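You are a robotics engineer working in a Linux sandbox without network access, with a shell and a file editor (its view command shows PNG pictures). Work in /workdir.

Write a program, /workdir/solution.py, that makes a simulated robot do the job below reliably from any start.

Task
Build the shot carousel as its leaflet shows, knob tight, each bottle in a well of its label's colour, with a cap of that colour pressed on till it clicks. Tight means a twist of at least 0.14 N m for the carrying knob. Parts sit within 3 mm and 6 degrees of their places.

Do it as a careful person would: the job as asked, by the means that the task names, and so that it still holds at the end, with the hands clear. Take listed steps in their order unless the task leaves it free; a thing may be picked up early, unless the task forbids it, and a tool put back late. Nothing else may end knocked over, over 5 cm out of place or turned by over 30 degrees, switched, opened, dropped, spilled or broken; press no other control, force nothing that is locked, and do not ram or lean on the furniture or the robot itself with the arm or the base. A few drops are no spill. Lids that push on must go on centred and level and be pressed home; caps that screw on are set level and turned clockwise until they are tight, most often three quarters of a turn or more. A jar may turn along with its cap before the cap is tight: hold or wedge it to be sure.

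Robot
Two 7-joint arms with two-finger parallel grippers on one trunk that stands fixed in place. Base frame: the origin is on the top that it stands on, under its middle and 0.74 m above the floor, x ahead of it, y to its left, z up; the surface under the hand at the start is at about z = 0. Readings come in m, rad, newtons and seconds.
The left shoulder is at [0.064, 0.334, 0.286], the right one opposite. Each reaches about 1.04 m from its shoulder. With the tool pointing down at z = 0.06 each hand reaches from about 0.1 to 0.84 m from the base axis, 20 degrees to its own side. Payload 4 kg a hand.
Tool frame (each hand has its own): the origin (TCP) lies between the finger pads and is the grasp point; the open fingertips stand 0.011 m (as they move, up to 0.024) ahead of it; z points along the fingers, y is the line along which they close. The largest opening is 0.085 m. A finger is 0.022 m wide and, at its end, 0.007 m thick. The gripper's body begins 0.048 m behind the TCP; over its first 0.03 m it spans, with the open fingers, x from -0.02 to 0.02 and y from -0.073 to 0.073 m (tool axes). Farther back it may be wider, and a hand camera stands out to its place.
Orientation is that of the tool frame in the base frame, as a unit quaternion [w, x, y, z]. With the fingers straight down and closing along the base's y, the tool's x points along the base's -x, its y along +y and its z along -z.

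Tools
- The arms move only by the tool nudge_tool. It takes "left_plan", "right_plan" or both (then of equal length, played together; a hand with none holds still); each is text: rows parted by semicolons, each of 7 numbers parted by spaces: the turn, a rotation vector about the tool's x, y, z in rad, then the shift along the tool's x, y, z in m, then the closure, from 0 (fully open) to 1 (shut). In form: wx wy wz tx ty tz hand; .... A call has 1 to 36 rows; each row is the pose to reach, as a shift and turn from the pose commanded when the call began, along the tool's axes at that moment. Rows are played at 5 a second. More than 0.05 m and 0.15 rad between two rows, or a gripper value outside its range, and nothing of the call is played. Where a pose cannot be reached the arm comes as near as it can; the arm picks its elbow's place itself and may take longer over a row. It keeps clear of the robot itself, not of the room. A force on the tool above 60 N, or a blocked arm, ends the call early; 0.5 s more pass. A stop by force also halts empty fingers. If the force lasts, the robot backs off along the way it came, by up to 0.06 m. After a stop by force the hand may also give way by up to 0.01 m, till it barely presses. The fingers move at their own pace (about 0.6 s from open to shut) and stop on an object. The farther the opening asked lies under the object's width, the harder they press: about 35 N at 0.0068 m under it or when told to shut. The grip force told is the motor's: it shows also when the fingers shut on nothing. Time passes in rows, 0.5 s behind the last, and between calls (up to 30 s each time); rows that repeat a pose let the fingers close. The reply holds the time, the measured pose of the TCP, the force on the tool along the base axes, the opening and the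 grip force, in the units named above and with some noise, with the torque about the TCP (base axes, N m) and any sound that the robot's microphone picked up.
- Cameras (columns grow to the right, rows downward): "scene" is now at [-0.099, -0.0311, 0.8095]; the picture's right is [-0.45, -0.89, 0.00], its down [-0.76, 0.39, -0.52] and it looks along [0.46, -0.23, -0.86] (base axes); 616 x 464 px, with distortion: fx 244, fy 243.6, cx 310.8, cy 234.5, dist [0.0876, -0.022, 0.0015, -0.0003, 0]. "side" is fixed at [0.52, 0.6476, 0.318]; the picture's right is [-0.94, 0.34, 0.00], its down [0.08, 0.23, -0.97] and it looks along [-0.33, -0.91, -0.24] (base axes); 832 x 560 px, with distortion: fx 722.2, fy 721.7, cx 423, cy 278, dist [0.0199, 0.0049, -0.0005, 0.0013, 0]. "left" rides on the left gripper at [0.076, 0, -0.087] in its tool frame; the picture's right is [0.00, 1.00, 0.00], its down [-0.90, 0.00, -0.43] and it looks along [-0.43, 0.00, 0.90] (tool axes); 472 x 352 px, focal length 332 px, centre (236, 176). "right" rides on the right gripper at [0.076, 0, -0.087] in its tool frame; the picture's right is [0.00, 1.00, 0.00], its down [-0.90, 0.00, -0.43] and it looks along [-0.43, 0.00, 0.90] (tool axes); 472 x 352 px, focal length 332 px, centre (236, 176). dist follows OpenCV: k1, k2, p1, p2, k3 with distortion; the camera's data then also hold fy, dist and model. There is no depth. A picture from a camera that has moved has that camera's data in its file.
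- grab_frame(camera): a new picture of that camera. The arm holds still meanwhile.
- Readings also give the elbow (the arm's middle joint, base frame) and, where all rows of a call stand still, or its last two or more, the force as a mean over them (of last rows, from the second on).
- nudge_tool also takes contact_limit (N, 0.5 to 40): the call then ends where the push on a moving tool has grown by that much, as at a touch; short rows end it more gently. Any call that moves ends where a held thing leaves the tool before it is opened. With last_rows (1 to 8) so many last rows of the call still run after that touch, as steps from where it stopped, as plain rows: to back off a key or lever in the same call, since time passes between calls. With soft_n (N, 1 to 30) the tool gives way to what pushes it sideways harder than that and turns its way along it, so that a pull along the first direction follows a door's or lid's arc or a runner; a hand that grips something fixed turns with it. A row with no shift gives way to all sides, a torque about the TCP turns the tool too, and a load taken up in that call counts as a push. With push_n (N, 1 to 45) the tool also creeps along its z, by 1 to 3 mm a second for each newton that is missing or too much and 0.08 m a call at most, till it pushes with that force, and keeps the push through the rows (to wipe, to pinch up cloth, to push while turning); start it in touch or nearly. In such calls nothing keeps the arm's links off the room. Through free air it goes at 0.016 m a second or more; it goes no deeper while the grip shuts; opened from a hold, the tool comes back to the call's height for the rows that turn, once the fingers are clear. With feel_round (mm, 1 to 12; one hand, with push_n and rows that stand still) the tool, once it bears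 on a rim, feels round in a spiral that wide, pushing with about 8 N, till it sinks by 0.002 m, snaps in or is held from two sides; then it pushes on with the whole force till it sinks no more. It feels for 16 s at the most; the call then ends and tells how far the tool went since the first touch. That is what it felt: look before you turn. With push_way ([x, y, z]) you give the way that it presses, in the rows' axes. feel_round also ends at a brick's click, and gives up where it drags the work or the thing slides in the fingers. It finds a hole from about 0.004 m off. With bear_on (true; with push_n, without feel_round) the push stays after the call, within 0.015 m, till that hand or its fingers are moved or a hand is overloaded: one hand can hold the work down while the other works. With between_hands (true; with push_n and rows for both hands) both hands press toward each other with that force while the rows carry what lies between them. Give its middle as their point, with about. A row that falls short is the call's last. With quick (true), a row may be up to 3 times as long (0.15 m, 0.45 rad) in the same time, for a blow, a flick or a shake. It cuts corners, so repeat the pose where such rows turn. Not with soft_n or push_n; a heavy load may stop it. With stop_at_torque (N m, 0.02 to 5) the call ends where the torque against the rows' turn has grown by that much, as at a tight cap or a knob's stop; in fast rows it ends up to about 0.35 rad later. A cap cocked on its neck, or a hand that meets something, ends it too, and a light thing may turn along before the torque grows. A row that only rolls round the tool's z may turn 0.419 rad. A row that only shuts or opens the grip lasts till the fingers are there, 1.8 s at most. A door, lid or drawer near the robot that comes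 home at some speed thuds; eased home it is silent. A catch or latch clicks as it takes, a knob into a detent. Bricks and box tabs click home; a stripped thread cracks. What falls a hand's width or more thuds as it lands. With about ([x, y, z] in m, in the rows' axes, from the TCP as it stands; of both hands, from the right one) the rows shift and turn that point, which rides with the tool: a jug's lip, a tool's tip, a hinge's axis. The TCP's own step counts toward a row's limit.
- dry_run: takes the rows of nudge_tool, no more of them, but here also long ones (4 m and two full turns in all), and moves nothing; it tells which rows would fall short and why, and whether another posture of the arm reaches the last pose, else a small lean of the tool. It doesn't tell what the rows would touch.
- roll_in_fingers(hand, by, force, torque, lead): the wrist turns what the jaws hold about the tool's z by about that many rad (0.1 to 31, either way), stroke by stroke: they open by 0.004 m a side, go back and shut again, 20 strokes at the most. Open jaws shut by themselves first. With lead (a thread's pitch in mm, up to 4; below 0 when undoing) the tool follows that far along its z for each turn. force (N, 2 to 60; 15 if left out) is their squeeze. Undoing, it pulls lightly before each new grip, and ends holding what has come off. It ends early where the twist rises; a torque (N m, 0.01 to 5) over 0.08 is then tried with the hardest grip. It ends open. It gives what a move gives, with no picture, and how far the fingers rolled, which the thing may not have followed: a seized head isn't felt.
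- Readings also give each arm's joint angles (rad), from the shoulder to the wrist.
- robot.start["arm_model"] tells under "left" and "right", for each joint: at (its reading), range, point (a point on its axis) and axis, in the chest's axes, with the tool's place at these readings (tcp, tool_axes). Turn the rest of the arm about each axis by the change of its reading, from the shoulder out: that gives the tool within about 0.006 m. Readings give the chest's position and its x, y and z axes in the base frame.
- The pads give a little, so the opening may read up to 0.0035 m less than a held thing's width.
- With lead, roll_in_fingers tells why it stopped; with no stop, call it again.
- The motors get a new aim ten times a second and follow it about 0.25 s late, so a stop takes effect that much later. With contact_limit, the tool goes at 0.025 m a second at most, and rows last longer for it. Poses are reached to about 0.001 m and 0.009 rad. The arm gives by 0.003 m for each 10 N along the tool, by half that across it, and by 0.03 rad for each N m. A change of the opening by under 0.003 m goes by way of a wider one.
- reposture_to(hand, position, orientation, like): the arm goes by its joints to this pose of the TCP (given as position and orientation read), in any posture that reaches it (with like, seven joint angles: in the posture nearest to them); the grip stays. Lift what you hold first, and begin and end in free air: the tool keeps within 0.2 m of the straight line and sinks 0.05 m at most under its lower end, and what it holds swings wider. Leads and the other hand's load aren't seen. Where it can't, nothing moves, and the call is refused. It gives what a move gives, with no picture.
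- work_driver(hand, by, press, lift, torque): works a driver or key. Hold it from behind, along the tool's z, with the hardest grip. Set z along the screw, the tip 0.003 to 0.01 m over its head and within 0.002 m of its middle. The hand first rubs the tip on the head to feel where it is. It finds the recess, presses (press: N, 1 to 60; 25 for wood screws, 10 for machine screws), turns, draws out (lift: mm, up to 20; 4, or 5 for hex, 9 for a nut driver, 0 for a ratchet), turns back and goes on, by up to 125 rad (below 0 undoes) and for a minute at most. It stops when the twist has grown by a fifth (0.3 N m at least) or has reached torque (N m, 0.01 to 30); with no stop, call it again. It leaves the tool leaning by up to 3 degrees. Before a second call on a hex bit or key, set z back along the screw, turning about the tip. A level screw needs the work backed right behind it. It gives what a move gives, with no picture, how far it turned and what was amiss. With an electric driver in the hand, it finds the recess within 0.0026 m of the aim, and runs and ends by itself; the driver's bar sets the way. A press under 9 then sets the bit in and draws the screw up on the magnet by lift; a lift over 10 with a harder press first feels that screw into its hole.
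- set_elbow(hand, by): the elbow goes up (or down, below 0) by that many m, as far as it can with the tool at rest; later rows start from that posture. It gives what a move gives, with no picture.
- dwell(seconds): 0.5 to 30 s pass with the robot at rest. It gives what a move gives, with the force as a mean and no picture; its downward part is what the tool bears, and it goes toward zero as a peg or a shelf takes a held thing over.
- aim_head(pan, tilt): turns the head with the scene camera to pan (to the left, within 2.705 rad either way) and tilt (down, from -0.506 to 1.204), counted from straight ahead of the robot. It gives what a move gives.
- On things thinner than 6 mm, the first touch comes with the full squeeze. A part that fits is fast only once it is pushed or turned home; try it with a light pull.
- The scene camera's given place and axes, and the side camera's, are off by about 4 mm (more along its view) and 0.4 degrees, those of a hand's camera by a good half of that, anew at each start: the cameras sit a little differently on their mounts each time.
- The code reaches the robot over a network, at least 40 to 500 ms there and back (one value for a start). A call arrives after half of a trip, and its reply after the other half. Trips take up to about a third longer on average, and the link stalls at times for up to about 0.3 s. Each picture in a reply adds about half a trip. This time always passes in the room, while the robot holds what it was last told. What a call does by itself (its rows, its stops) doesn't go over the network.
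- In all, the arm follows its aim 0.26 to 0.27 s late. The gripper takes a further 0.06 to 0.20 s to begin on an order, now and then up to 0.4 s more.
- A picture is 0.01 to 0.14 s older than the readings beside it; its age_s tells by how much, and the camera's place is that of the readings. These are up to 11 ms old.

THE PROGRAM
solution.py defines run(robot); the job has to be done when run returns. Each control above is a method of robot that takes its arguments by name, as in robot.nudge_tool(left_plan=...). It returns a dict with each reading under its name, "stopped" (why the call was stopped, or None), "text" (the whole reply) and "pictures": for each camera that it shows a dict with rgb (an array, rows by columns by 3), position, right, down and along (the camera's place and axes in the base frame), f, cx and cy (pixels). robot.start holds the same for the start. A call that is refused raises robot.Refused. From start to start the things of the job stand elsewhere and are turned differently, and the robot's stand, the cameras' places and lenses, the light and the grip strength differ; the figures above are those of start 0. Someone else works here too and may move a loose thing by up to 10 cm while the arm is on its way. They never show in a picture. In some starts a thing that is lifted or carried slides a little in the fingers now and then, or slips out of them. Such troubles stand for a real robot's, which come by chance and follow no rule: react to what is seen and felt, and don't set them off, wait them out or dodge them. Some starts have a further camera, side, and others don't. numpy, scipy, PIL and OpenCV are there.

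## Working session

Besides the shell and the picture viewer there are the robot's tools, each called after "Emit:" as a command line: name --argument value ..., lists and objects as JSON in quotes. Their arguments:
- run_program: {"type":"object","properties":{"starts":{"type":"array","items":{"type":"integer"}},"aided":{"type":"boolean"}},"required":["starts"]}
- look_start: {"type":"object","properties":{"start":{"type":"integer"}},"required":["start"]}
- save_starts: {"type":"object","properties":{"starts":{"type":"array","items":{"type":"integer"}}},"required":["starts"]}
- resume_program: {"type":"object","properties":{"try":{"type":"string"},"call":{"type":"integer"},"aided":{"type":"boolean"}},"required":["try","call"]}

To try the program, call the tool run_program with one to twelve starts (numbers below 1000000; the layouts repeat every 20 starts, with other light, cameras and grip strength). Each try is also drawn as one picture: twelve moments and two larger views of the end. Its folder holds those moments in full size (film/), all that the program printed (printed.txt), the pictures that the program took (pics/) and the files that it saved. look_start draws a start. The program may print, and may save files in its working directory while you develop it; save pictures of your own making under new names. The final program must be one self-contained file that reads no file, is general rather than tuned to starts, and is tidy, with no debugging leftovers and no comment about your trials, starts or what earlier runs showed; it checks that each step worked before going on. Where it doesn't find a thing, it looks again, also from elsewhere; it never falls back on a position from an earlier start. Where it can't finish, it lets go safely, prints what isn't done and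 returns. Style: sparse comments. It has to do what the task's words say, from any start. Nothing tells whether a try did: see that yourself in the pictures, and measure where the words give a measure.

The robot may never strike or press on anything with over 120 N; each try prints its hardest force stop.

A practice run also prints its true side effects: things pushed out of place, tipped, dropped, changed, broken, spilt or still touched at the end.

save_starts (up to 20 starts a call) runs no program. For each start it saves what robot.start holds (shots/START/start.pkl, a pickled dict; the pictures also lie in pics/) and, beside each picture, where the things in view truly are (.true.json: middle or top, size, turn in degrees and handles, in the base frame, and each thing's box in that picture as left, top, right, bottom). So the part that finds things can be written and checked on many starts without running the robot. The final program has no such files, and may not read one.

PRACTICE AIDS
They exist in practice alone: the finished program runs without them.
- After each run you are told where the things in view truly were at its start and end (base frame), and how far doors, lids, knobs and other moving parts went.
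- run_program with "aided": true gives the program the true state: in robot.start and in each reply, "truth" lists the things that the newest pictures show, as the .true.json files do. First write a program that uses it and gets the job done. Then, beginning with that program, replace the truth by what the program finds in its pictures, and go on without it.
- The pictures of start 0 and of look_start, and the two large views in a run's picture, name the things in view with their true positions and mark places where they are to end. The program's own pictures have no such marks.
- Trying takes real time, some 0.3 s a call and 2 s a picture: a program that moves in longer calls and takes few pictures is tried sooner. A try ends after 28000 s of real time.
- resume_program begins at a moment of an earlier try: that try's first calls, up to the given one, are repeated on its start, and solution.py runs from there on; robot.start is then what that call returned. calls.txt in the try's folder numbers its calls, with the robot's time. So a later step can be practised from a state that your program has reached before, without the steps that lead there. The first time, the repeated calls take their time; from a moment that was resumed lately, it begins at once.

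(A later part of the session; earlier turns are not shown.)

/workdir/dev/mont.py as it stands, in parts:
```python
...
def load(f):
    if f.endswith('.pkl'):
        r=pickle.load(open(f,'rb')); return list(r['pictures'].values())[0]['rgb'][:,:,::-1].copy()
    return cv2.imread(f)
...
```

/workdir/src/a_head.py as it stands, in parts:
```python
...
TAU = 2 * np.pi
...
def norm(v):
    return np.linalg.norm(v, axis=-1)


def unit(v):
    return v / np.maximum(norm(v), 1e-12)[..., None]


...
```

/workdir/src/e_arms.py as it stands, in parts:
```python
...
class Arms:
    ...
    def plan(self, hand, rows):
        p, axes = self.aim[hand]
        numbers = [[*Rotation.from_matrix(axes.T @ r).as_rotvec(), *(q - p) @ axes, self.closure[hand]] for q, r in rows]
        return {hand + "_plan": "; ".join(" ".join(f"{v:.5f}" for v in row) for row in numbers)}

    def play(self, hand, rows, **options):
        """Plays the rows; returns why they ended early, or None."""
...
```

```bash
cd /workdir && ls . src dev runs && wc -l src/* dev/*.py
```

```text
.:
dev
pics
runs
shots
solution.py
src
start0

dev:
__pycache__
base0.py
cam0.py
kin.py
mont.py
survey_job.py

runs:
002_start1
003_start2
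004_start2
005_start2
006_start2
007_start2
008_start15
009_start1
009_start15
010_start1
010_start15

src:
a_head.py
c_vision.py
d_space.py
e_arms.py
f_moves.py
   71 src/a_head.py
   56 src/c_vision.py
  118 src/d_space.py
  105 src/e_arms.py
   67 src/f_moves.py
   57 dev/base0.py
   30 dev/cam0.py
   18 dev/kin.py
   15 dev/mont.py
   48 dev/survey_job.py
  585 total
```

```bash
cd /workdir && cat src/a_head.py src/c_vision.py src/d_space.py
```

```text
"""Builds the shot carousel: ring, turntable, sleeve, knob, bottles, then caps."""
from collections import namedtuple
from dataclasses import dataclass, field

import cv2
import numpy as np
from scipy import ndimage
from scipy.spatial.transform import Rotation

HANDS = ("left", "right")
UP = np.array([0.0, 0.0, 1.0])
TAU = 2 * np.pi
MM = 0.001

OPEN = 0.0853
PALM = 0.048
CAMERA_AT = np.array([0.076, 0.0, -0.087])
UPPER_ARM, FOREARM, WRIST_TO_TCP = 0.4208, 0.3143, 0.3095


class Trouble(Exception):
    """A step did not work; the message says why."""


def norm(v):
    return np.linalg.norm(v, axis=-1)


def unit(v):
    return v / np.maximum(norm(v), 1e-12)[..., None]


def wrap(angle):
    return (angle + np.pi) % TAU - np.pi


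def turn(rotvec):
    return Rotation.from_rotvec(rotvec).as_matrix()


def turn_z(angle):
    return turn(np.multiply.outer(angle, UP))


def turn_y(angle):
    return turn(np.multiply.outer(angle, [0.0, 1.0, 0.0]))


def tool_axes(yaw, pitch):
    """Fingers down, camera facing yaw; pitch swings the fingers the way that the camera faces."""
    return turn_z(yaw) @ turn_y(np.pi - np.asarray(pitch))


def at_height(point, z):
    return np.array([point[0], point[1], z])


def tip_reach(width):
    """How far the fingertips stand ahead of the TCP at this opening."""
    return np.interp(width, [0, 0.017, 0.034, 0.051, 0.068, OPEN], [0.024, 0.0244, 0.0232, 0.021, 0.0168, 0.0108])


class Pose(namedtuple("Pose", "p yaw pitch")):
    @property
    def axes(self):
        return tool_axes(self.yaw, self.pitch)

    def shifted(self, by):
        return Pose(self.p + by, self.yaw, self.pitch)


# ---------------------------------------------------------------- seeing

class View:
    """A picture with its camera."""

    def __init__(self, picture):
        self.rgb = np.asarray(picture["rgb"], np.float32)
        self.log = np.log(self.rgb + 8)
        self.eye = np.array(picture["position"], float)
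        self.axes = np.array([picture["right"], picture["down"], picture["along"]], float)
        self.focal = np.array([picture["f"], picture.get("fy", picture["f"])])
        self.centre = np.array([picture["cx"], picture["cy"]]) - 0.5
        self.dist = np.array(picture.get("dist", np.zeros(5)), float)

    def project(self, points):
        q = (points - self.eye) @ self.axes.T
        x, y = np.moveaxis(np.clip(q[..., :2] / np.maximum(q[..., 2:], 1e-4), -1.5, 1.5), -1, 0)
        k1, k2, p1, p2, k3 = self.dist
        r = x * x + y * y
        gain = 1 + r * (k1 + r * (k2 + r * k3))
        bent = [x * gain + 2 * p1 * x * y + p2 * (r + 2 * x * x), y * gain + p1 * (r + 2 * y * y) + 2 * p2 * x * y]
        return np.stack(bent, axis=-1) * self.focal + self.centre


def sample(image, pixels):
    grid = pixels.astype(np.float32).reshape(len(pixels), -1, 2)
    return cv2.remap(image, grid, None, cv2.INTER_LINEAR).reshape(pixels.shape[:-1] + image.shape[2:])


def level_grid(xs, ys, z):
    return np.stack(np.broadcast_arrays(xs[:, None], ys[None, :], z), axis=-1)


def find_room(views):
    """Finds where the wooden top ends at the two walls and at the leaflet."""
    step = 0.004
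    xs, ys = np.arange(-0.04, 1.1, step), np.arange(-1.4, 0.8, step)
    wood = np.zeros((len(xs), len(ys)), bool)
    for view in views:
        log = sample(view.log, view.project(level_grid(xs, ys, 0.0)))
        warmth = log[..., 1] - log[..., 2]
        near = (log[..., 0] > 2) & (xs[:, None] < 0.45) & (abs(ys) < 0.3)
        wood |= ndimage.binary_opening(warmth > 0.78 * np.median(warmth[near]), iterations=2)
    labels, count = ndimage.label(wood)
    wood = np.isin(labels, 1 + np.flatnonzero(ndimage.sum(wood, labels, range(1, count + 1)) * step ** 2 > 0.006))
    right = np.argmax(wood.sum(axis=0) * step > 0.06)
    back = len(xs) - 1 - np.argmax(wood.sum(axis=1)[::-1] * step > 0.08)
    ends = (np.roll(wood, 2, 0) & ~np.roll(wood, -2, 0))[:, right:right + int(0.85 / step)].sum(axis=1)
    front = np.argmax(ndimage.uniform_filter1d(ends * (abs(xs[back] - 0.21 - xs) < 0.06) * 1.0, 3))
    covered = ndimage.binary_opening(wood[front + 2:back].mean(axis=0) < 0.25, iterations=20)
    covered &= ~wood[front + 2:front + 5].any(axis=0) & (ys > ys[right] + 0.12)
    if ends[front] * step < 0.1 or not covered.any() or ys[right] > -0.38:
        return None
    return Room(ys[right], xs[back], xs[front], ys[np.argmax(covered)])


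# ---------------------------------------------------------------- reach and clearance

def hand_spheres(width):
    """Spheres (x, y, z, r) in the tool frame that cover fingers, gripper, camera and wrist."""
    tip, half = tip_reach(width), width / 2
    s = []
    for side in (-1, 1):
        for back in np.arange(0.004, 0.04, 0.007):
            s += [(x, side * (half + 0.004), tip - back, 0.004) for x in (-0.0075, 0, 0.0075)]
        s += [(0, side * (half + 0.008), tip - back, 0.006) for back in (0.017, 0.025, 0.033)]
        for x in (-0.007, 0.007):
            s += [(x, side * (half + out), tip - back, 0.009)
                  for out, back in ((0.009, 0.045), (0.017, 0.049), (0.023, 0.055), (0.025, 0.066))]
    span = 0.053 + 0.1 * width
    s += [(x, y, z, 0.012) for x in (-0.009, 0.009) for y in np.linspace(-span, span, 9) for z in (-0.06, -0.082)]
    s += [(-0.046, y, z, 0.016) for y in (-0.02, 0, 0.02) for z in (-0.102, -0.127)]
    s += [(0.082, y, -0.1, 0.022) for y in (-0.01, 0.01)] + [(0.052, 0, -0.117, 0.012)]
    s += [(0.055, y, -0.165, 0.022) for y in (-0.027, 0, 0.027)]
    s += [(0, 0, z, 0.042) for z in (-0.112, -0.14, -0.17, -0.2, -0.235)]
    s += [(0, 0, -0.275, 0.05), (0, 0, -WRIST_TO_TCP, 0.055)]
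    return np.array(s)


def sphere_chain(a, b, count, radius):
    return np.c_[np.linspace(a, b, count), np.full(count, radius)]


def cylinder_distance(points, cylinders):
    """Distance to the nearest of the upright cylinders (x, y, r, bottom, top)."""
    c = np.asarray(cylinders, float).reshape(-1, 5)
    out = np.hypot(points[..., 0, None] - c[:, 0], points[..., 1, None] - c[:, 1]) - c[:, 2]
    over = np.maximum(points[..., 2, None] - c[:, 4], c[:, 3] - points[..., 2, None])
    gap = np.hypot(np.maximum(out, 0), np.maximum(over, 0)) + np.minimum(np.maximum(out, over), 0)
    return gap.min(axis=-1, initial=1.0)


@dataclass
class Room:
    """The corner that the table stands in, and the leaflets that lean on the back wall."""
    right: float
    back: float
    leaflet_front: float
    leaflet_right: float

    def distance(self, points):
        x, y, z = np.moveaxis(points, -1, 0)
        leaflet = np.maximum.reduce([(self.leaflet_front - x) * 0.82 + z * 0.57, self.leaflet_right - y, z - 0.3])
        return np.minimum.reduce([y - self.right - 0.008, self.back - x - 0.012, leaflet - 0.005])


class Space:
    """Tells which tool poses an arm reaches with its elbow up, and how much room they leave."""

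    def __init__(self, start):
        chest = np.array(start["chest position"])
        self.shoulder = {}
        for hand in HANDS:
            point = start["arm_model"][hand]["point"]
            self.shoulder[hand] = chest + at_height(point[0], point[1][2])
        self.stands = [(0.01, 0, 0.05, 0, 0.09)] + [(x, 0, 0.038, 0.08, 0.125) for x in (0.036, 0, -0.04, -0.08)]
        for x, y, _ in self.shoulder.values():
            self.stands += [(x, y, 0.048, 0, 0.22), (x, y, 0.068, 0.22, 0.35)]
        self.pole = np.vstack([sphere_chain((-0.02, 0, 0.12), (-0.15, 0, 0.78), 22, 0.025), [-0.11, -0.02, 0.83, 0.08]])
        self.room = None

    def posture(self, hand, p, axes):
        """Joint angles, elbows, wrists and a mask of what is reachable, for arrays of poses."""
        shoulder = self.shoulder[hand]
        wrist = p - WRIST_TO_TCP * axes[:, :, 2]
        d = wrist - shoulder
        azimuth = np.arctan2(d[:, 1], d[:, 0])
        bend = np.arccos(np.clip((norm(d) ** 2 - UPPER_ARM ** 2 - FOREARM ** 2) / (2 * UPPER_ARM * FOREARM), -1, 1))
        lean = np.arctan2(norm(d[:, :2]), d[:, 2]) - np.arctan2(FOREARM * np.sin(bend), UPPER_ARM + FOREARM * np.cos(bend))
        elbow = shoulder + UPPER_ARM * (turn_z(azimuth) @ turn_y(lean))[:, :, 2]
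        local = np.swapaxes(turn_z(azimuth) @ turn_y(lean + bend), 1, 2) @ axes
        swivel = np.arctan2(local[:, 1, 2], local[:, 0, 2])
        nod = np.arccos(np.clip(local[:, 2, 2], -1, 1))
        roll = np.arctan2(-local[:, 2, 1], local[:, 2, 0])
        sign = 1 if hand == "left" else -1
        joints = np.c_[-sign * azimuth, lean, 0 * lean, bend, sign * swivel, nod, sign * roll]
        ok = ((bend > 0.4) & (bend < 2.46) & (nod > 0.25) & (nod < 1.98) & (abs(roll) < 2.8)
              & (abs(swivel) < 1.75) & (abs(azimuth) < 2.2) & (norm(d[:, :2]) > 0.17))
        return joints, elbow, wrist, ok

    def clearance(self, hand, poses, spheres, things, other_arm):
        """Least gap round the arm at each pose, or -1 where it is out of reach."""
        p = np.array([q.p for q in poses])
        axes = tool_axes([q.yaw for q in poses], [q.pitch for q in poses])
        _, elbow, wrist, ok = self.posture(hand, p, axes)
        result = np.full(len(p), -1.0)
        balls = np.vstack([self.pole, other_arm])
        for i in np.flatnonzero(ok):
            arm = np.vstack([np.c_[p[i] + spheres[:, :3] @ axes[i].T, spheres[:, 3]],
                             sphere_chain(wrist[i], elbow[i], 6, 0.055), [*elbow[i], 0.07]])
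            at, radius = arm[:, :3], arm[:, 3]
            near = balls[norm(balls[:, None, :3] - at[::6]).min(axis=1) < 0.25]
            to_balls = (norm(at[:, None] - near[:, :3]) - near[:, 3]).min(axis=1, initial=1.0)
            to_table = np.where(radius > 0.0115, at[:, 2] - 0.003, 1.0)
            gaps = [self.room.distance(at), cylinder_distance(at, self.stands) - 0.006, to_balls - 0.015,
                    cylinder_distance(at, things) - 0.002, to_table]
            result[i] = (np.minimum.reduce(gaps) - radius).min()
        return result

    def sweep(self, hand, a, b):
        """Poses from a to b that keep the wrist off the shoulder and the roll within its range."""
        shoulder = self.shoulder[hand]
        ends = np.array([q.p - WRIST_TO_TCP * q.axes[:, 2] - shoulder for q in (a, b)])[:, :2]
        azimuths = np.arctan2(ends[:, 1], ends[:, 0])
        rolls = (np.array([a.yaw, b.yaw]) - azimuths) % TAU
        count = int(max(norm(b.p - a.p) / 0.025, abs(np.diff(rolls + azimuths)[0]) / 0.2, abs(b.pitch - a.pitch) / 0.08)) + 2
        line = np.linspace(*ends, count)
        line = unit(line) * np.maximum(norm(line), min(0.29, *norm(ends)))[:, None]
        yaws = np.arctan2(line[:, 1], line[:, 0]) + np.linspace(*rolls, count)
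        pitches = np.linspace(a.pitch, b.pitch, count)
        xy = shoulder[:2] + line + WRIST_TO_TCP * tool_axes(yaws, pitches)[:, :2, 2]
        return [Pose(*q) for q in zip(np.c_[xy, np.linspace(a.p[2], b.p[2], count)], yaws, pitches)]
```

```bash
cd /workdir && cat src/e_arms.py src/f_moves.py dev/survey_job.py dev/kin.py
```

```text
# ---------------------------------------------------------------- motion

def eased(length):
    """Fractions of a way that is so many full-speed rows long, with a soft start and end."""
    count = 1
    while True:
        i = np.arange(count)
        speed = np.minimum.reduce([np.ones(count), 0.35 * (i + 1), 0.2 + 0.35 * i[::-1]])
        if speed.sum() >= length:
            return np.cumsum(speed) / speed.sum()
        count += 1


def timed(poses, step):
    """Rows (position, axes) along the poses."""
    p = np.array([q.p for q in poses])
    angles = np.c_[np.unwrap([q.yaw for q in poses]), [q.pitch for q in poses]]
    along = np.r_[0, np.cumsum(np.maximum(norm(np.diff(p, axis=0)) / step, norm(np.diff(angles, axis=0)) / 0.135) + 1e-9)]
    rows = np.array([np.interp(eased(along[-1]) * along[-1], along, v) for v in np.c_[p, angles].T]).T
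    return [(row[:3], tool_axes(*row[3:])) for row in rows]


class Arms:
    """Sends poses in the base frame to the robot and keeps its newest readings."""

    def __init__(self, robot):
        self.robot = robot
        self.reading = robot.start
        self.aim = {hand: self.frame(hand) for hand in HANDS}
        self.closure = {hand: 0.0 for hand in HANDS}
        self.heard = ""

    def frame(self, hand):
        w, x, y, z = self.reading[hand + "_orientation"]
        return np.array(self.reading[hand + "_position"]), Rotation.from_quat([x, y, z, w]).as_matrix()

    def pose(self, hand):
        p, axes = self.aim[hand]
        return Pose(p, np.arctan2(-axes[0, 1], axes[1, 1]), np.arctan2(-axes[2, 0], -axes[2, 2]))

    def width(self, hand):
        return self.reading[hand + "_width"]

    def force(self, hand):
        return np.array(self.reading[hand + "_force"])

    def call(self, control, **arguments):
        self.reading = getattr(self.robot, control)(**arguments)
        self.heard += " " + str(self.reading.get("heard") or "")
        return self.reading["stopped"]

    def plan(self, hand, rows):
        p, axes = self.aim[hand]
        numbers = [[*Rotation.from_matrix(axes.T @ r).as_rotvec(), *(q - p) @ axes, self.closure[hand]] for q, r in rows]
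        return {hand + "_plan": "; ".join(" ".join(f"{v:.5f}" for v in row) for row in numbers)}

    def play(self, hand, rows, **options):
        """Plays the rows; returns why they ended early, or None."""
        for first in range(0, len(rows), 36):
            chunk = rows[first:first + 36]
            stopped = self.call("nudge_tool", **self.plan(hand, chunk), **options)
            p, axes = self.frame(hand)
            strayed = norm(p - chunk[-1][0]) > 0.005 or np.linalg.norm(axes - chunk[-1][1]) > 0.03
            self.aim[hand] = (p, axes) if stopped or strayed or "push_n" in options else chunk[-1]
            if stopped:
                return stopped
        return None

    def follow(self, hand, legs, step=0.045, **options):
        return self.play(hand, [row for leg in legs for row in timed(leg, step)], **options)

    def move(self, hand, pose, step=0.035, **options):
        return self.follow(hand, [[self.pose(hand), pose]], step, **options)

    def settle(self, hand, pose, within=0.6 * MM):
        """Goes to a nearby pose and trims what the joints' friction leaves over."""
        trim = np.zeros(3)
        for attempt in range(5):
            error = self.frame(hand)[0] - pose.p
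            aimed = self.pose(hand)
            if norm(error * [1, 1, 0.5]) < within and abs(wrap(aimed.yaw - pose.yaw)) + abs(aimed.pitch - pose.pitch) < 0.005:
                return
            if attempt or norm(aimed.p - pose.p) < 0.3 * MM:
                trim -= np.clip(0.6 * error, -1.5 * MM, 1.5 * MM)
            self.move(hand, pose.shifted(trim), step=0.02)

    def grip(self, hand, width):
        self.closure[hand] = float(np.clip(1 - width / OPEN, 0, 1))
        self.play(hand, [self.aim[hand]])

    def would_reach(self, hand, legs):
        poses = [q for leg in legs for q in leg[1:-1:3] + [leg[-1]]]
        poses = [poses[i] for i in np.unique(np.linspace(0, len(poses) - 1, 36).round().astype(int))]
        return "would fall short" not in self.robot.dry_run(**self.plan(hand, [(q.p, q.axes) for q in poses]))["text"]

    def reposture(self, hand, pose, joints):
        x, y, z, w = Rotation.from_matrix(pose.axes).as_quat().tolist()
        try:
            self.call("reposture_to", hand=hand, position=pose.p.tolist(), orientation=[w, x, y, z], like=joints.tolist())
        except self.robot.Refused:
            return False
        self.aim[hand] = self.frame(hand)
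        return True


class Mover:
    """Takes the hands from place to place, one at work and the other parked high."""

    def __init__(self, robot):
        self.robot = robot
        self.arms = Arms(robot)
        self.space = Space(robot.start)
        self.parking = {}
        for hand, azimuth in zip(HANDS, (0.7, 0.1)):
            out = 0.315 * np.array([np.cos(azimuth), np.sin(azimuth), 0])
            self.parking[hand] = Pose(at_height(self.space.shoulder[hand] + out, 0.44), azimuth + np.pi, 0.0)

    def other_arm(self, hand, parked=True):
        other = HANDS[hand == "left"]
        pose = self.parking[other] if parked else self.arms.pose(other)
        _, elbow, wrist, _ = self.space.posture(other, pose.p[None], pose.axes[None])
        return np.vstack([sphere_chain(self.space.shoulder[other] + 0.08 * UP, elbow[0], 6, 0.065),
                          sphere_chain(elbow[0], wrist[0], 5, 0.06), sphere_chain(wrist[0], pose.p + 0.05 * UP, 5, 0.09)])

    def straighten(self, hand, slack):
        """Stands the elbow upright again once it has drifted sideways."""
        pose = self.arms.pose(hand)
        joints, elbow, _, ok = self.space.posture(hand, pose.p[None], pose.axes[None])
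        now = np.array(self.arms.reading[hand + "_elbow"])
        drift = norm(now - elbow[0])
        twisted = abs(self.arms.reading[hand + "_joint angles"][2]) > 1.5
        if ok[0] and (twisted or drift > slack or (drift > 0.02 and self.space.room.distance(now) < 0.09)):
            self.arms.reposture(hand, pose, joints[0])

    def routes(self, hand, here, goal, floor):
        shoulder = self.space.shoulder[hand]
        middle = unit(at_height((here.p + goal.p) / 2 - shoulder, 0))
        detours = [None] + [shoulder + 0.38 * way for way in (middle, unit(at_height([0.33, 0] - shoulder[:2], 0)))]
        for detour in detours:
            for z in max(floor, min(here.p[2], goal.p[2])) + np.array([0, 0.025, 0.05, 0.08, 0.11, 0.15, 0.2, 0.27]):
                a, b = (q.shifted(max(z - q.p[2], 0) * UP) for q in (here, goal))
                stops = [a, b]
                if detour is not None:
                    stops.insert(1, Pose(at_height(detour, z), np.arctan2(*(shoulder - detour)[1::-1]), 0.0))
                across = [self.space.sweep(hand, *pair) for pair in zip(stops, stops[1:])]
                rise, sink = (self.space.sweep(hand, *pair) for pair in ((here, a), (b, goal)))
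                yield [rise] * (a.p[2] > here.p[2] + MM).item() + across + [sink] * (b.p[2] > goal.p[2] + MM).item()

    def travel(self, hand, goal, things, load=np.zeros((0, 4)), floor=0.0, parked=True):
        """Goes by the lowest clear route; level legs keep the TCP above floor."""
        here = self.arms.pose(hand)
        spheres = np.vstack([hand_spheres(self.arms.width(hand)), load])
        other = self.other_arm(hand, parked)
        start = self.space.clearance(hand, [here], spheres, things, other)[0]
        for legs in self.routes(hand, here, goal, floor):
            gaps = self.space.clearance(hand, [q for leg in legs for q in leg], spheres, things, other)
            needed = np.minimum(np.maximum.accumulate(np.maximum(gaps, start)), 0) - 3 * MM
            if (gaps < needed).any() or gaps[-1] < -0.5 or not self.arms.would_reach(hand, legs):
                continue
            stopped = self.arms.follow(hand, legs)
            if stopped or norm(self.arms.frame(hand)[0] - goal.p) > 0.008:
                raise Trouble(f"the {hand} hand was stopped on its way: {stopped}")
            return True
        return False

    def park(self, hand, things, parked=True):
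        if norm(self.arms.pose(hand).p - self.parking[hand].p) > 0.01:
            if not self.travel(hand, self.parking[hand], things, floor=0.2, parked=parked):
                raise Trouble(f"the {hand} hand finds no way to its parking place")
            self.straighten(hand, 0.03)


import pickle,time
class Rec:
    def __init__(s,robot):
        s._r=robot; s.start=robot.start; s.Refused=robot.Refused; s.last=robot.start; s.n=0
    def __getattr__(s,name):
        f=getattr(s._r,name)
        def g(**k):
            r=f(**k)
            if 'left_position' in r: s.last=r
            if name=='dry_run' and 'short' in r['text']: open('dry.txt','a').write(r['text']+'\n')
            if name=='grab_frame':
                s.n+=1; pickle.dump({**s.last,**r},open(f'g{s.n:03d}.pkl','wb'))
            return r
        return g
def run(robot):
    t0=time.time()
    robot=Rec(robot)
    m=Mover(robot); views=[View(robot.start['pictures']['scene'])]
    for h in HANDS: m.arms.call('set_elbow',hand=h,by=0.2)
    views.append(View(robot.grab_frame(camera='scene')['pictures']['scene'])); m.space.room=room=find_room(views); print(room,m.arms.reading['right_elbow'])
    things=[(0,0,2,0,0.16)]
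    print(robot.dry_run(left_plan='0 0 0 0 0 -0.01 0')['text'])
    for h in HANDS:
        m.park(h,things,parked=False)
    views.append(View(robot.grab_frame(camera='scene')['pictures']['scene'])); m.space.room=room=find_room(views); print(m.arms.reading['right_joint angles'])
    def look(target,hands):
        for h in hands:
            c=[]
            here=m.arms.pose(h)
            for pitch in (-0.2,0.1,0.4):
                for yaw in np.arange(24)*TAU/24:
                    R=tool_axes(yaw,pitch); ray=R@turn_y(-0.446+0.1)@UP
                    q=Pose(target-0.42*ray-R@CAMERA_AT,yaw,pitch)
                    if cylinder_distance(np.linspace(target,target-0.42*ray,20),m.space.stands).min()>0: c.append(q)
            if not c: return
            g=m.space.clearance(h,c,hand_spheres(OPEN),things,m.other_arm(h))
            c=[q for q,x in zip(c,g) if x>0.01]
            c.sort(key=lambda q:len(m.space.sweep(h,here,q))+30*q.pitch)
            for q in c[:3]:
                if q.pitch>0 and h==hands[0] and len(hands)>2: break
                m.park(HANDS[h=='left'],things)
                if m.travel(h,q,things):
                    m.straighten(h,0.08); robot.grab_frame(camera=h); return
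        print('no view',target)
    for i,y in enumerate(room.right+np.array([0.72,0.44,0.16])):
        for x in (0.12,0.32,0.52)[::1 if i%2 else -1]:
            look(np.array([x,y,0.02]),('left','right','left') if y>-0.1 else ('right',))
    print(room,'real',time.time()-t0)
import numpy as np,pickle
from scipy.spatial.transform import Rotation as Rot
class Kin:
    def __init__(s,m):
        s.at=np.array(m['at']); s.pt=np.array(m['point'])+[0,0,.2859]; s.ax=np.array(m['axis']); s.ax/=np.linalg.norm(s.ax,axis=1)[:,None]
        s.tcp=np.array(m['tcp'])+[0,0,.2859]; s.R=np.array(m['tool_axes']).T; s.rng=np.array(m['range']); s.q=s.at.copy()
    def fk(s,q):
        Rs=Rot.from_rotvec(s.ax*(q-s.at)[:,None]).as_matrix(); R=np.eye(3); t=np.zeros(3); P=[];A=[]
        for i in range(7):
            P.append(R@s.pt[i]+t); A.append(R@s.ax[i]); t=t+R@(s.pt[i]-Rs[i]@s.pt[i]); R=R@Rs[i]
        return R@s.tcp+t,R@s.R,np.array(P),np.array(A)
    def ik(s,q,p,R):
        for it in range(25):
            a,Ra,P,A=s.fk(q); e=np.r_[p-a,Rot.from_matrix(R@Ra.T).as_rotvec()]
            if np.abs(e).max()<2e-4: break
            J=np.vstack([np.cross(A,a-P).T,A.T]); d=J.T@np.linalg.solve(J@J.T+1e-4*np.eye(6),e)
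            q=np.clip(q+d*min(1,0.2/np.abs(d).max()),*s.rng.T)
        return q,np.linalg.norm(e[:3])+0.1*np.linalg.norm(e[3:])
```

```bash
cd /workdir && python3 - <<'E'
import re
s=open('src/e_arms.py').read()
old=s[s.index("    def plan(self, hand, rows):"):s.index("    def play(self")]
new='''    def plan(self, hand, rows):
        p, axes = self.aim[hand]
        lines, last = [], np.zeros(3)
        for q, r in rows:
            short = Rotation.from_matrix(axes.T @ r).as_rotvec()
            last = min((short + n * TAU * unit(short) for n in (0, -1, 1)), key=lambda v: norm(v - last))
            lines.append(" ".join(f"{v:.5f}" for v in [*last, *(q - p) @ axes, self.closure[hand]]))
        return {hand + "_plan": "; ".join(lines)}

'''
open('src/e_arms.py','w').write(s.replace(old,new))
E
cat src/a_head.py src/c_vision.py src/d_space.py src/e_arms.py src/f_moves.py dev/survey_job.py > solution.py; cat runs/010_start1/dry.txt | head -5; cat runs/010_start1/calls.txt | head -8 | cut -c1-600
```

```text
left hand would fall short: row 7, 8 (row 7: joint 6, 7 at its end (1 is at the shoulder); short by 0.027 m and 2.217 rad; another posture of the arm reaches the last pose)
left hand would fall short: row 9, 10 (row 9: joint 6, 7 at its end (1 is at the shoulder); short by 0.026 m and 2.234 rad; another posture of the arm reaches the last pose)
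left hand would fall short: row 9, 10 (row 9: joint 6, 7 at its end (1 is at the shoulder); short by 0.026 m and 2.234 rad; another posture of the arm reaches the last pose)
left hand would fall short: row 9, 10 (row 9: joint 6, 7 at its end (1 is at the shoulder); short by 0.026 m and 2.251 rad; another posture of the arm reaches the last pose)
left hand would fall short: row 10, 11, 12 (row 10: joint 6, 7 at its end (1 is at the shoulder); short by 0.027 m and 2.356 rad; another posture of the arm reaches the last pose)
1 1.5 s set_elbow
2 4.1 s set_elbow
3 4.3 s grab_frame
4 4.5 s dry_run
5 4.7 s dry_run
6 4.8 s dry_run
7 4.9 s dry_run
8 5.1 s dry_run
```

Emit:
run_program --starts '[1]' --aided true

```text
start 1: the program crashed; ended at 72 s after 42 calls; force stops 0; side effects: none; picture: runs/011_start1/film.png
truly, at the start (base frame, m): carousel foot middle [0.298, 0.115, 0.075], turned -86.0 degrees; bearing ring middle [0.436, 0.169, 0.006], turned -80.0 degrees; day turntable middle [0.244, 0.337, 0.027], turned -80.0 degrees; ginger shot bottle middle [0.126, 0.097, 0.042], turned 143.0 degrees; turmeric shot bottle middle [0.115, -0.07, 0.042], turned 89.0 degrees; ginger shot bottle middle [0.28, -0.139, 0.042], turned -79.0 degrees; turmeric shot bottle middle [0.326, -0.013, 0.042], turned 80.0 degrees; ginger shot bottle middle [0.443, -0.27, 0.042], turned 31.0 degrees; turmeric shot bottle middle [0.521, -0.19, 0.042], turned 45.0 degrees; ginger shot bottle middle [0.321, -0.323, 0.042], turned -90.0 degrees; column sleeve middle [0.447, -0.182, 0.025], turned 141.0 degrees; green shot cap middle [0.131, -0.169, 0.009], turned 114.0 degrees; orange shot cap middle [0.361, -0.1, 0.009], turned -173.0 degrees; green shot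 cap middle [0.211, -0.142, 0.009], turned 35.0 degrees; orange shot cap middle [0.17, 0.014, 0.009], turned 57.0 degrees; green shot cap middle [0.236, -0.057, 0.009], turned 30.0 degrees
truly, at the end (base frame, m): carousel foot middle [0.298, 0.115, 0.075], turned -86.0 degrees; bearing ring middle [0.436, 0.169, 0.006], turned -80.0 degrees; day turntable middle [0.244, 0.337, 0.027], turned -80.0 degrees; ginger shot bottle middle [0.126, 0.097, 0.042], turned 143.0 degrees; turmeric shot bottle middle [0.115, -0.07, 0.042], turned 89.0 degrees; ginger shot bottle middle [0.28, -0.139, 0.042], turned -79.0 degrees; turmeric shot bottle middle [0.326, -0.013, 0.042], turned 80.0 degrees; ginger shot bottle middle [0.443, -0.27, 0.042], turned 31.0 degrees; turmeric shot bottle middle [0.521, -0.19, 0.042], turned 45.0 degrees; ginger shot bottle middle [0.321, -0.323, 0.042], turned -90.0 degrees; column sleeve middle [0.447, -0.182, 0.025], turned 141.0 degrees; green shot cap middle [0.131, -0.169, 0.009], turned 114.0 degrees; orange shot cap middle [0.361, -0.1, 0.009], turned -173.0 degrees; green shot cap middle [0.211, -0.142, 0.009], turned 35.0 degrees; orange shot cap middle [0.17, 0.014, 0.009], turned 57.0 degrees; green shot cap middle [0.236, -0.057, 0.009], turned 30.0 degrees
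Room(right=np.float64(-0.44399999999999906), back=np.float64(0.6919999999999994), leaflet_front=np.float64(0.4879999999999996), leaflet_right=np.float64(-0.09999999999999876)) [0.1461, -0.2513, 0.6921]
every row is in reach
[-0.3, 0.019, -0.401, 1.417, 0.005, 1.705, -0.003]
Traceback (most recent call last):
  File "solution.py", line 468, in run
    look(np.array([x,y,0.02]),('left','right','left') if y>-0.1 else ('right',))
    ~~~~^^^^^^^^^^^^^^^^^^^^^^^^^^^^^^^^^^^^^^^^^^^^^^^^^^^^^^^^^^^^^^^^^^^^^^^^
  File "solution.py", line 463, in look
    if m.travel(h,q,things):
       ~~~~~~~~^^^^^^^^^^^^
  File "solution.py", line 411, in travel
    raise Trouble(f"the {hand} hand was stopped on its way: {stopped}")
<run_path>.Trouble: the right hand was stopped on its way: stopped in row 5 (right hand): the arm was blocked (upper arm on something outside); the commanded pose is now the measured one
```

View /workdir/runs/011_start1/film.png

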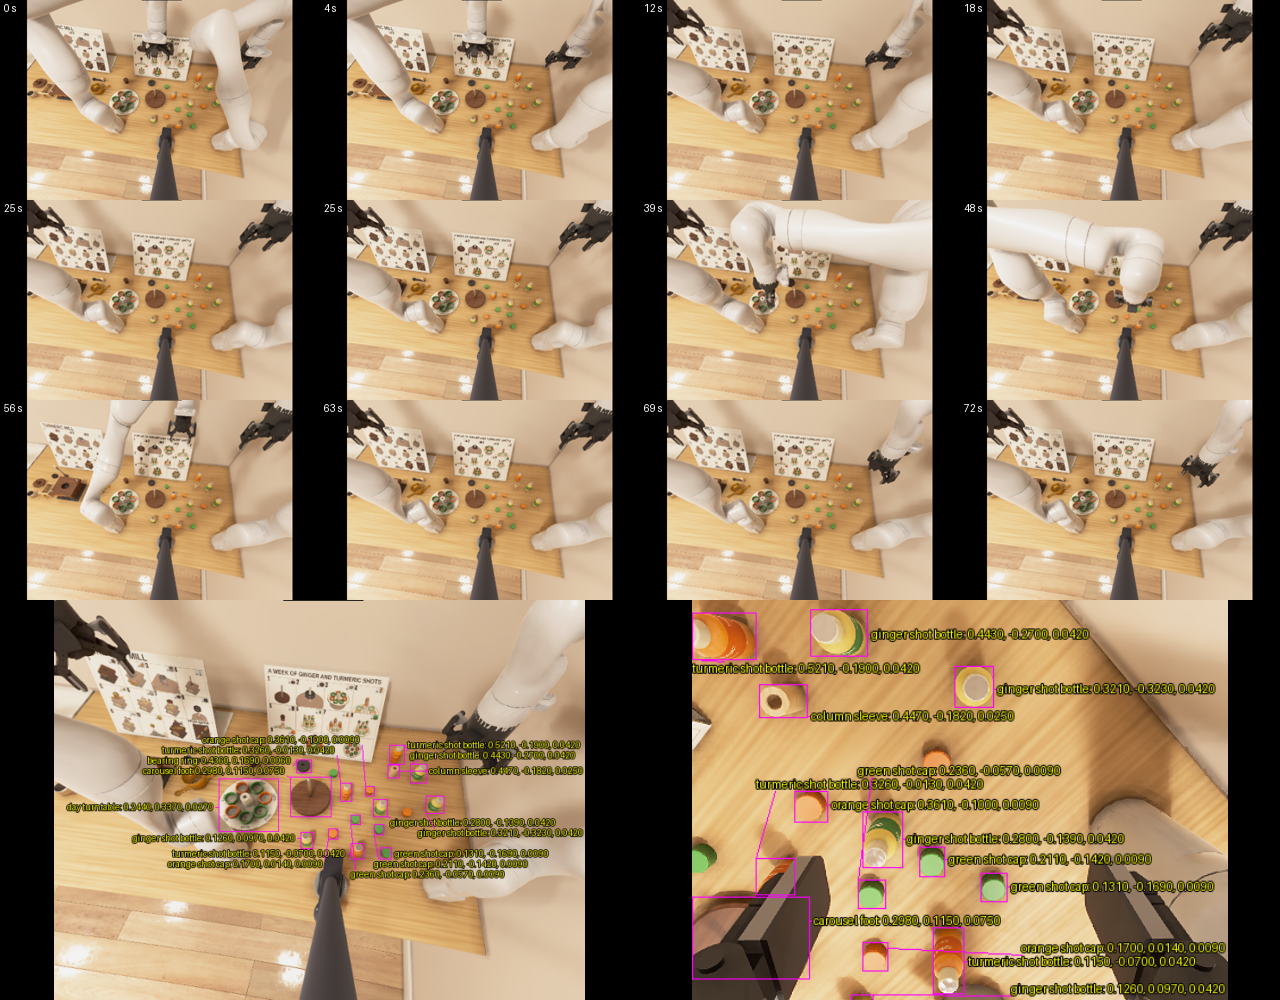

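```bash
cd /workdir && cat runs/011_start1/calls.txt | tail -42 | tr '\n' ';'; ls runs/011_start1; python3 - <<'E'
import pickle,glob
for f in sorted(glob.glob('/workdir/runs/011_start1/g*.pkl')):
    r=pickle.load(open(f,'rb')); print(f[-8:],list(r['pictures']),r['right_position'],r['right_elbow'],r['right_joint angles'])
E
```

```text
1 1.5 s set_elbow;2 4.1 s set_elbow;3 4.3 s grab_frame;4 4.5 s dry_run;5 4.7 s dry_run;6 11.5 s nudge_tool;7 11.6 s dry_run;8 17.7 s nudge_tool;9 25.0 s reposture_to;10 25.1 s grab_frame;11 25.4 s dry_run;12 28.6 s nudge_tool;13 28.7 s grab_frame;14 28.9 s dry_run;15 32.4 s nudge_tool;16 32.5 s grab_frame;17 32.8 s dry_run;18 35.2 s nudge_tool;19 35.3 s dry_run;20 39.4 s nudge_tool;21 39.5 s grab_frame;22 39.7 s dry_run;23 43.8 s nudge_tool;24 44.0 s dry_run;25 48.2 s nudge_tool;26 48.4 s grab_frame;27 48.6 s dry_run;28 52.1 s nudge_tool;29 52.2 s grab_frame;30 52.5 s dry_run;31 55.9 s nudge_tool;32 56.0 s grab_frame;33 56.3 s dry_run;34 63.1 s nudge_tool;35 63.3 s dry_run;36 66.5 s nudge_tool;37 66.6 s grab_frame;38 66.9 s dry_run;39 68.9 s nudge_tool;40 69.1 s grab_frame;41 69.3 s dry_run;42 71.6 s nudge_tool;calls.txt
film
film.png
g001.pkl
g002.pkl
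g003.pkl
g004.pkl
g005.pkl
g006.pkl
g007.pkl
g008.pkl
g009.pkl
g010.pkl
pics
printed.txt
solution.py
g001.pkl ['scene'] [0.4315, -0.3307, 0.27] [0.1461, -0.2513, 0.6921] [-2.529, -0.274, -2.283, 1.751, -0.22, 1.215, -2.836]
g002.pkl ['scene'] [0.3736, -0.299, 0.4399] [0.0613, -0.3356, 0.7066] [-0.3, 0.019, -0.401, 1.417, 0.005, 1.705, -0.003]
g003.pkl ['left'] [0.3736, -0.299, 0.4399] [0.0613, -0.3356, 0.7066] [-0.3, 0.019, -0.401, 1.417, 0.005, 1.705, -0.003]
g004.pkl ['left'] [0.3736, -0.2989, 0.4399] [0.0613, -0.3356, 0.7066] [-0.3, 0.019, -0.401, 1.417, 0.005, 1.705, -0.003]
g005.pkl ['right'] [0.1415, 0.1801, 0.3196] [0.119, -0.1587, 0.6635] [1.26, 0.449, -0.201, 1.253, 0.045, 1.361, -2.749]
g006.pkl ['left'] [0.3749, -0.2995, 0.4417] [0.0675, -0.3349, 0.7098] [0.314, 0.01, 0.229, 1.417, -0.003, 1.719, 0.014]
g007.pkl ['left'] [0.3749, -0.2996, 0.4418] [0.0659, -0.3358, 0.7092] [0.314, 0.01, 0.227, 1.417, -0.003, 1.719, 0.014]
g008.pkl ['left'] [0.3749, -0.2997, 0.4418] [0.0659, -0.3358, 0.7092] [0.314, 0.01, 0.227, 1.417, -0.003, 1.719, 0.014]
g009.pkl ['right'] [0.5205, -0.2872, 0.334] [0.1979, -0.2675, 0.6784] [0.463, 0.358, 0.353, 1.365, 0.082, 1.417, -1.445]
g010.pkl ['right'] [0.3213, -0.2872, 0.3335] [0.0148, -0.3699, 0.7026] [0.628, -0.141, 0.199, 1.922, 0.236, 1.353, -1.527]
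```

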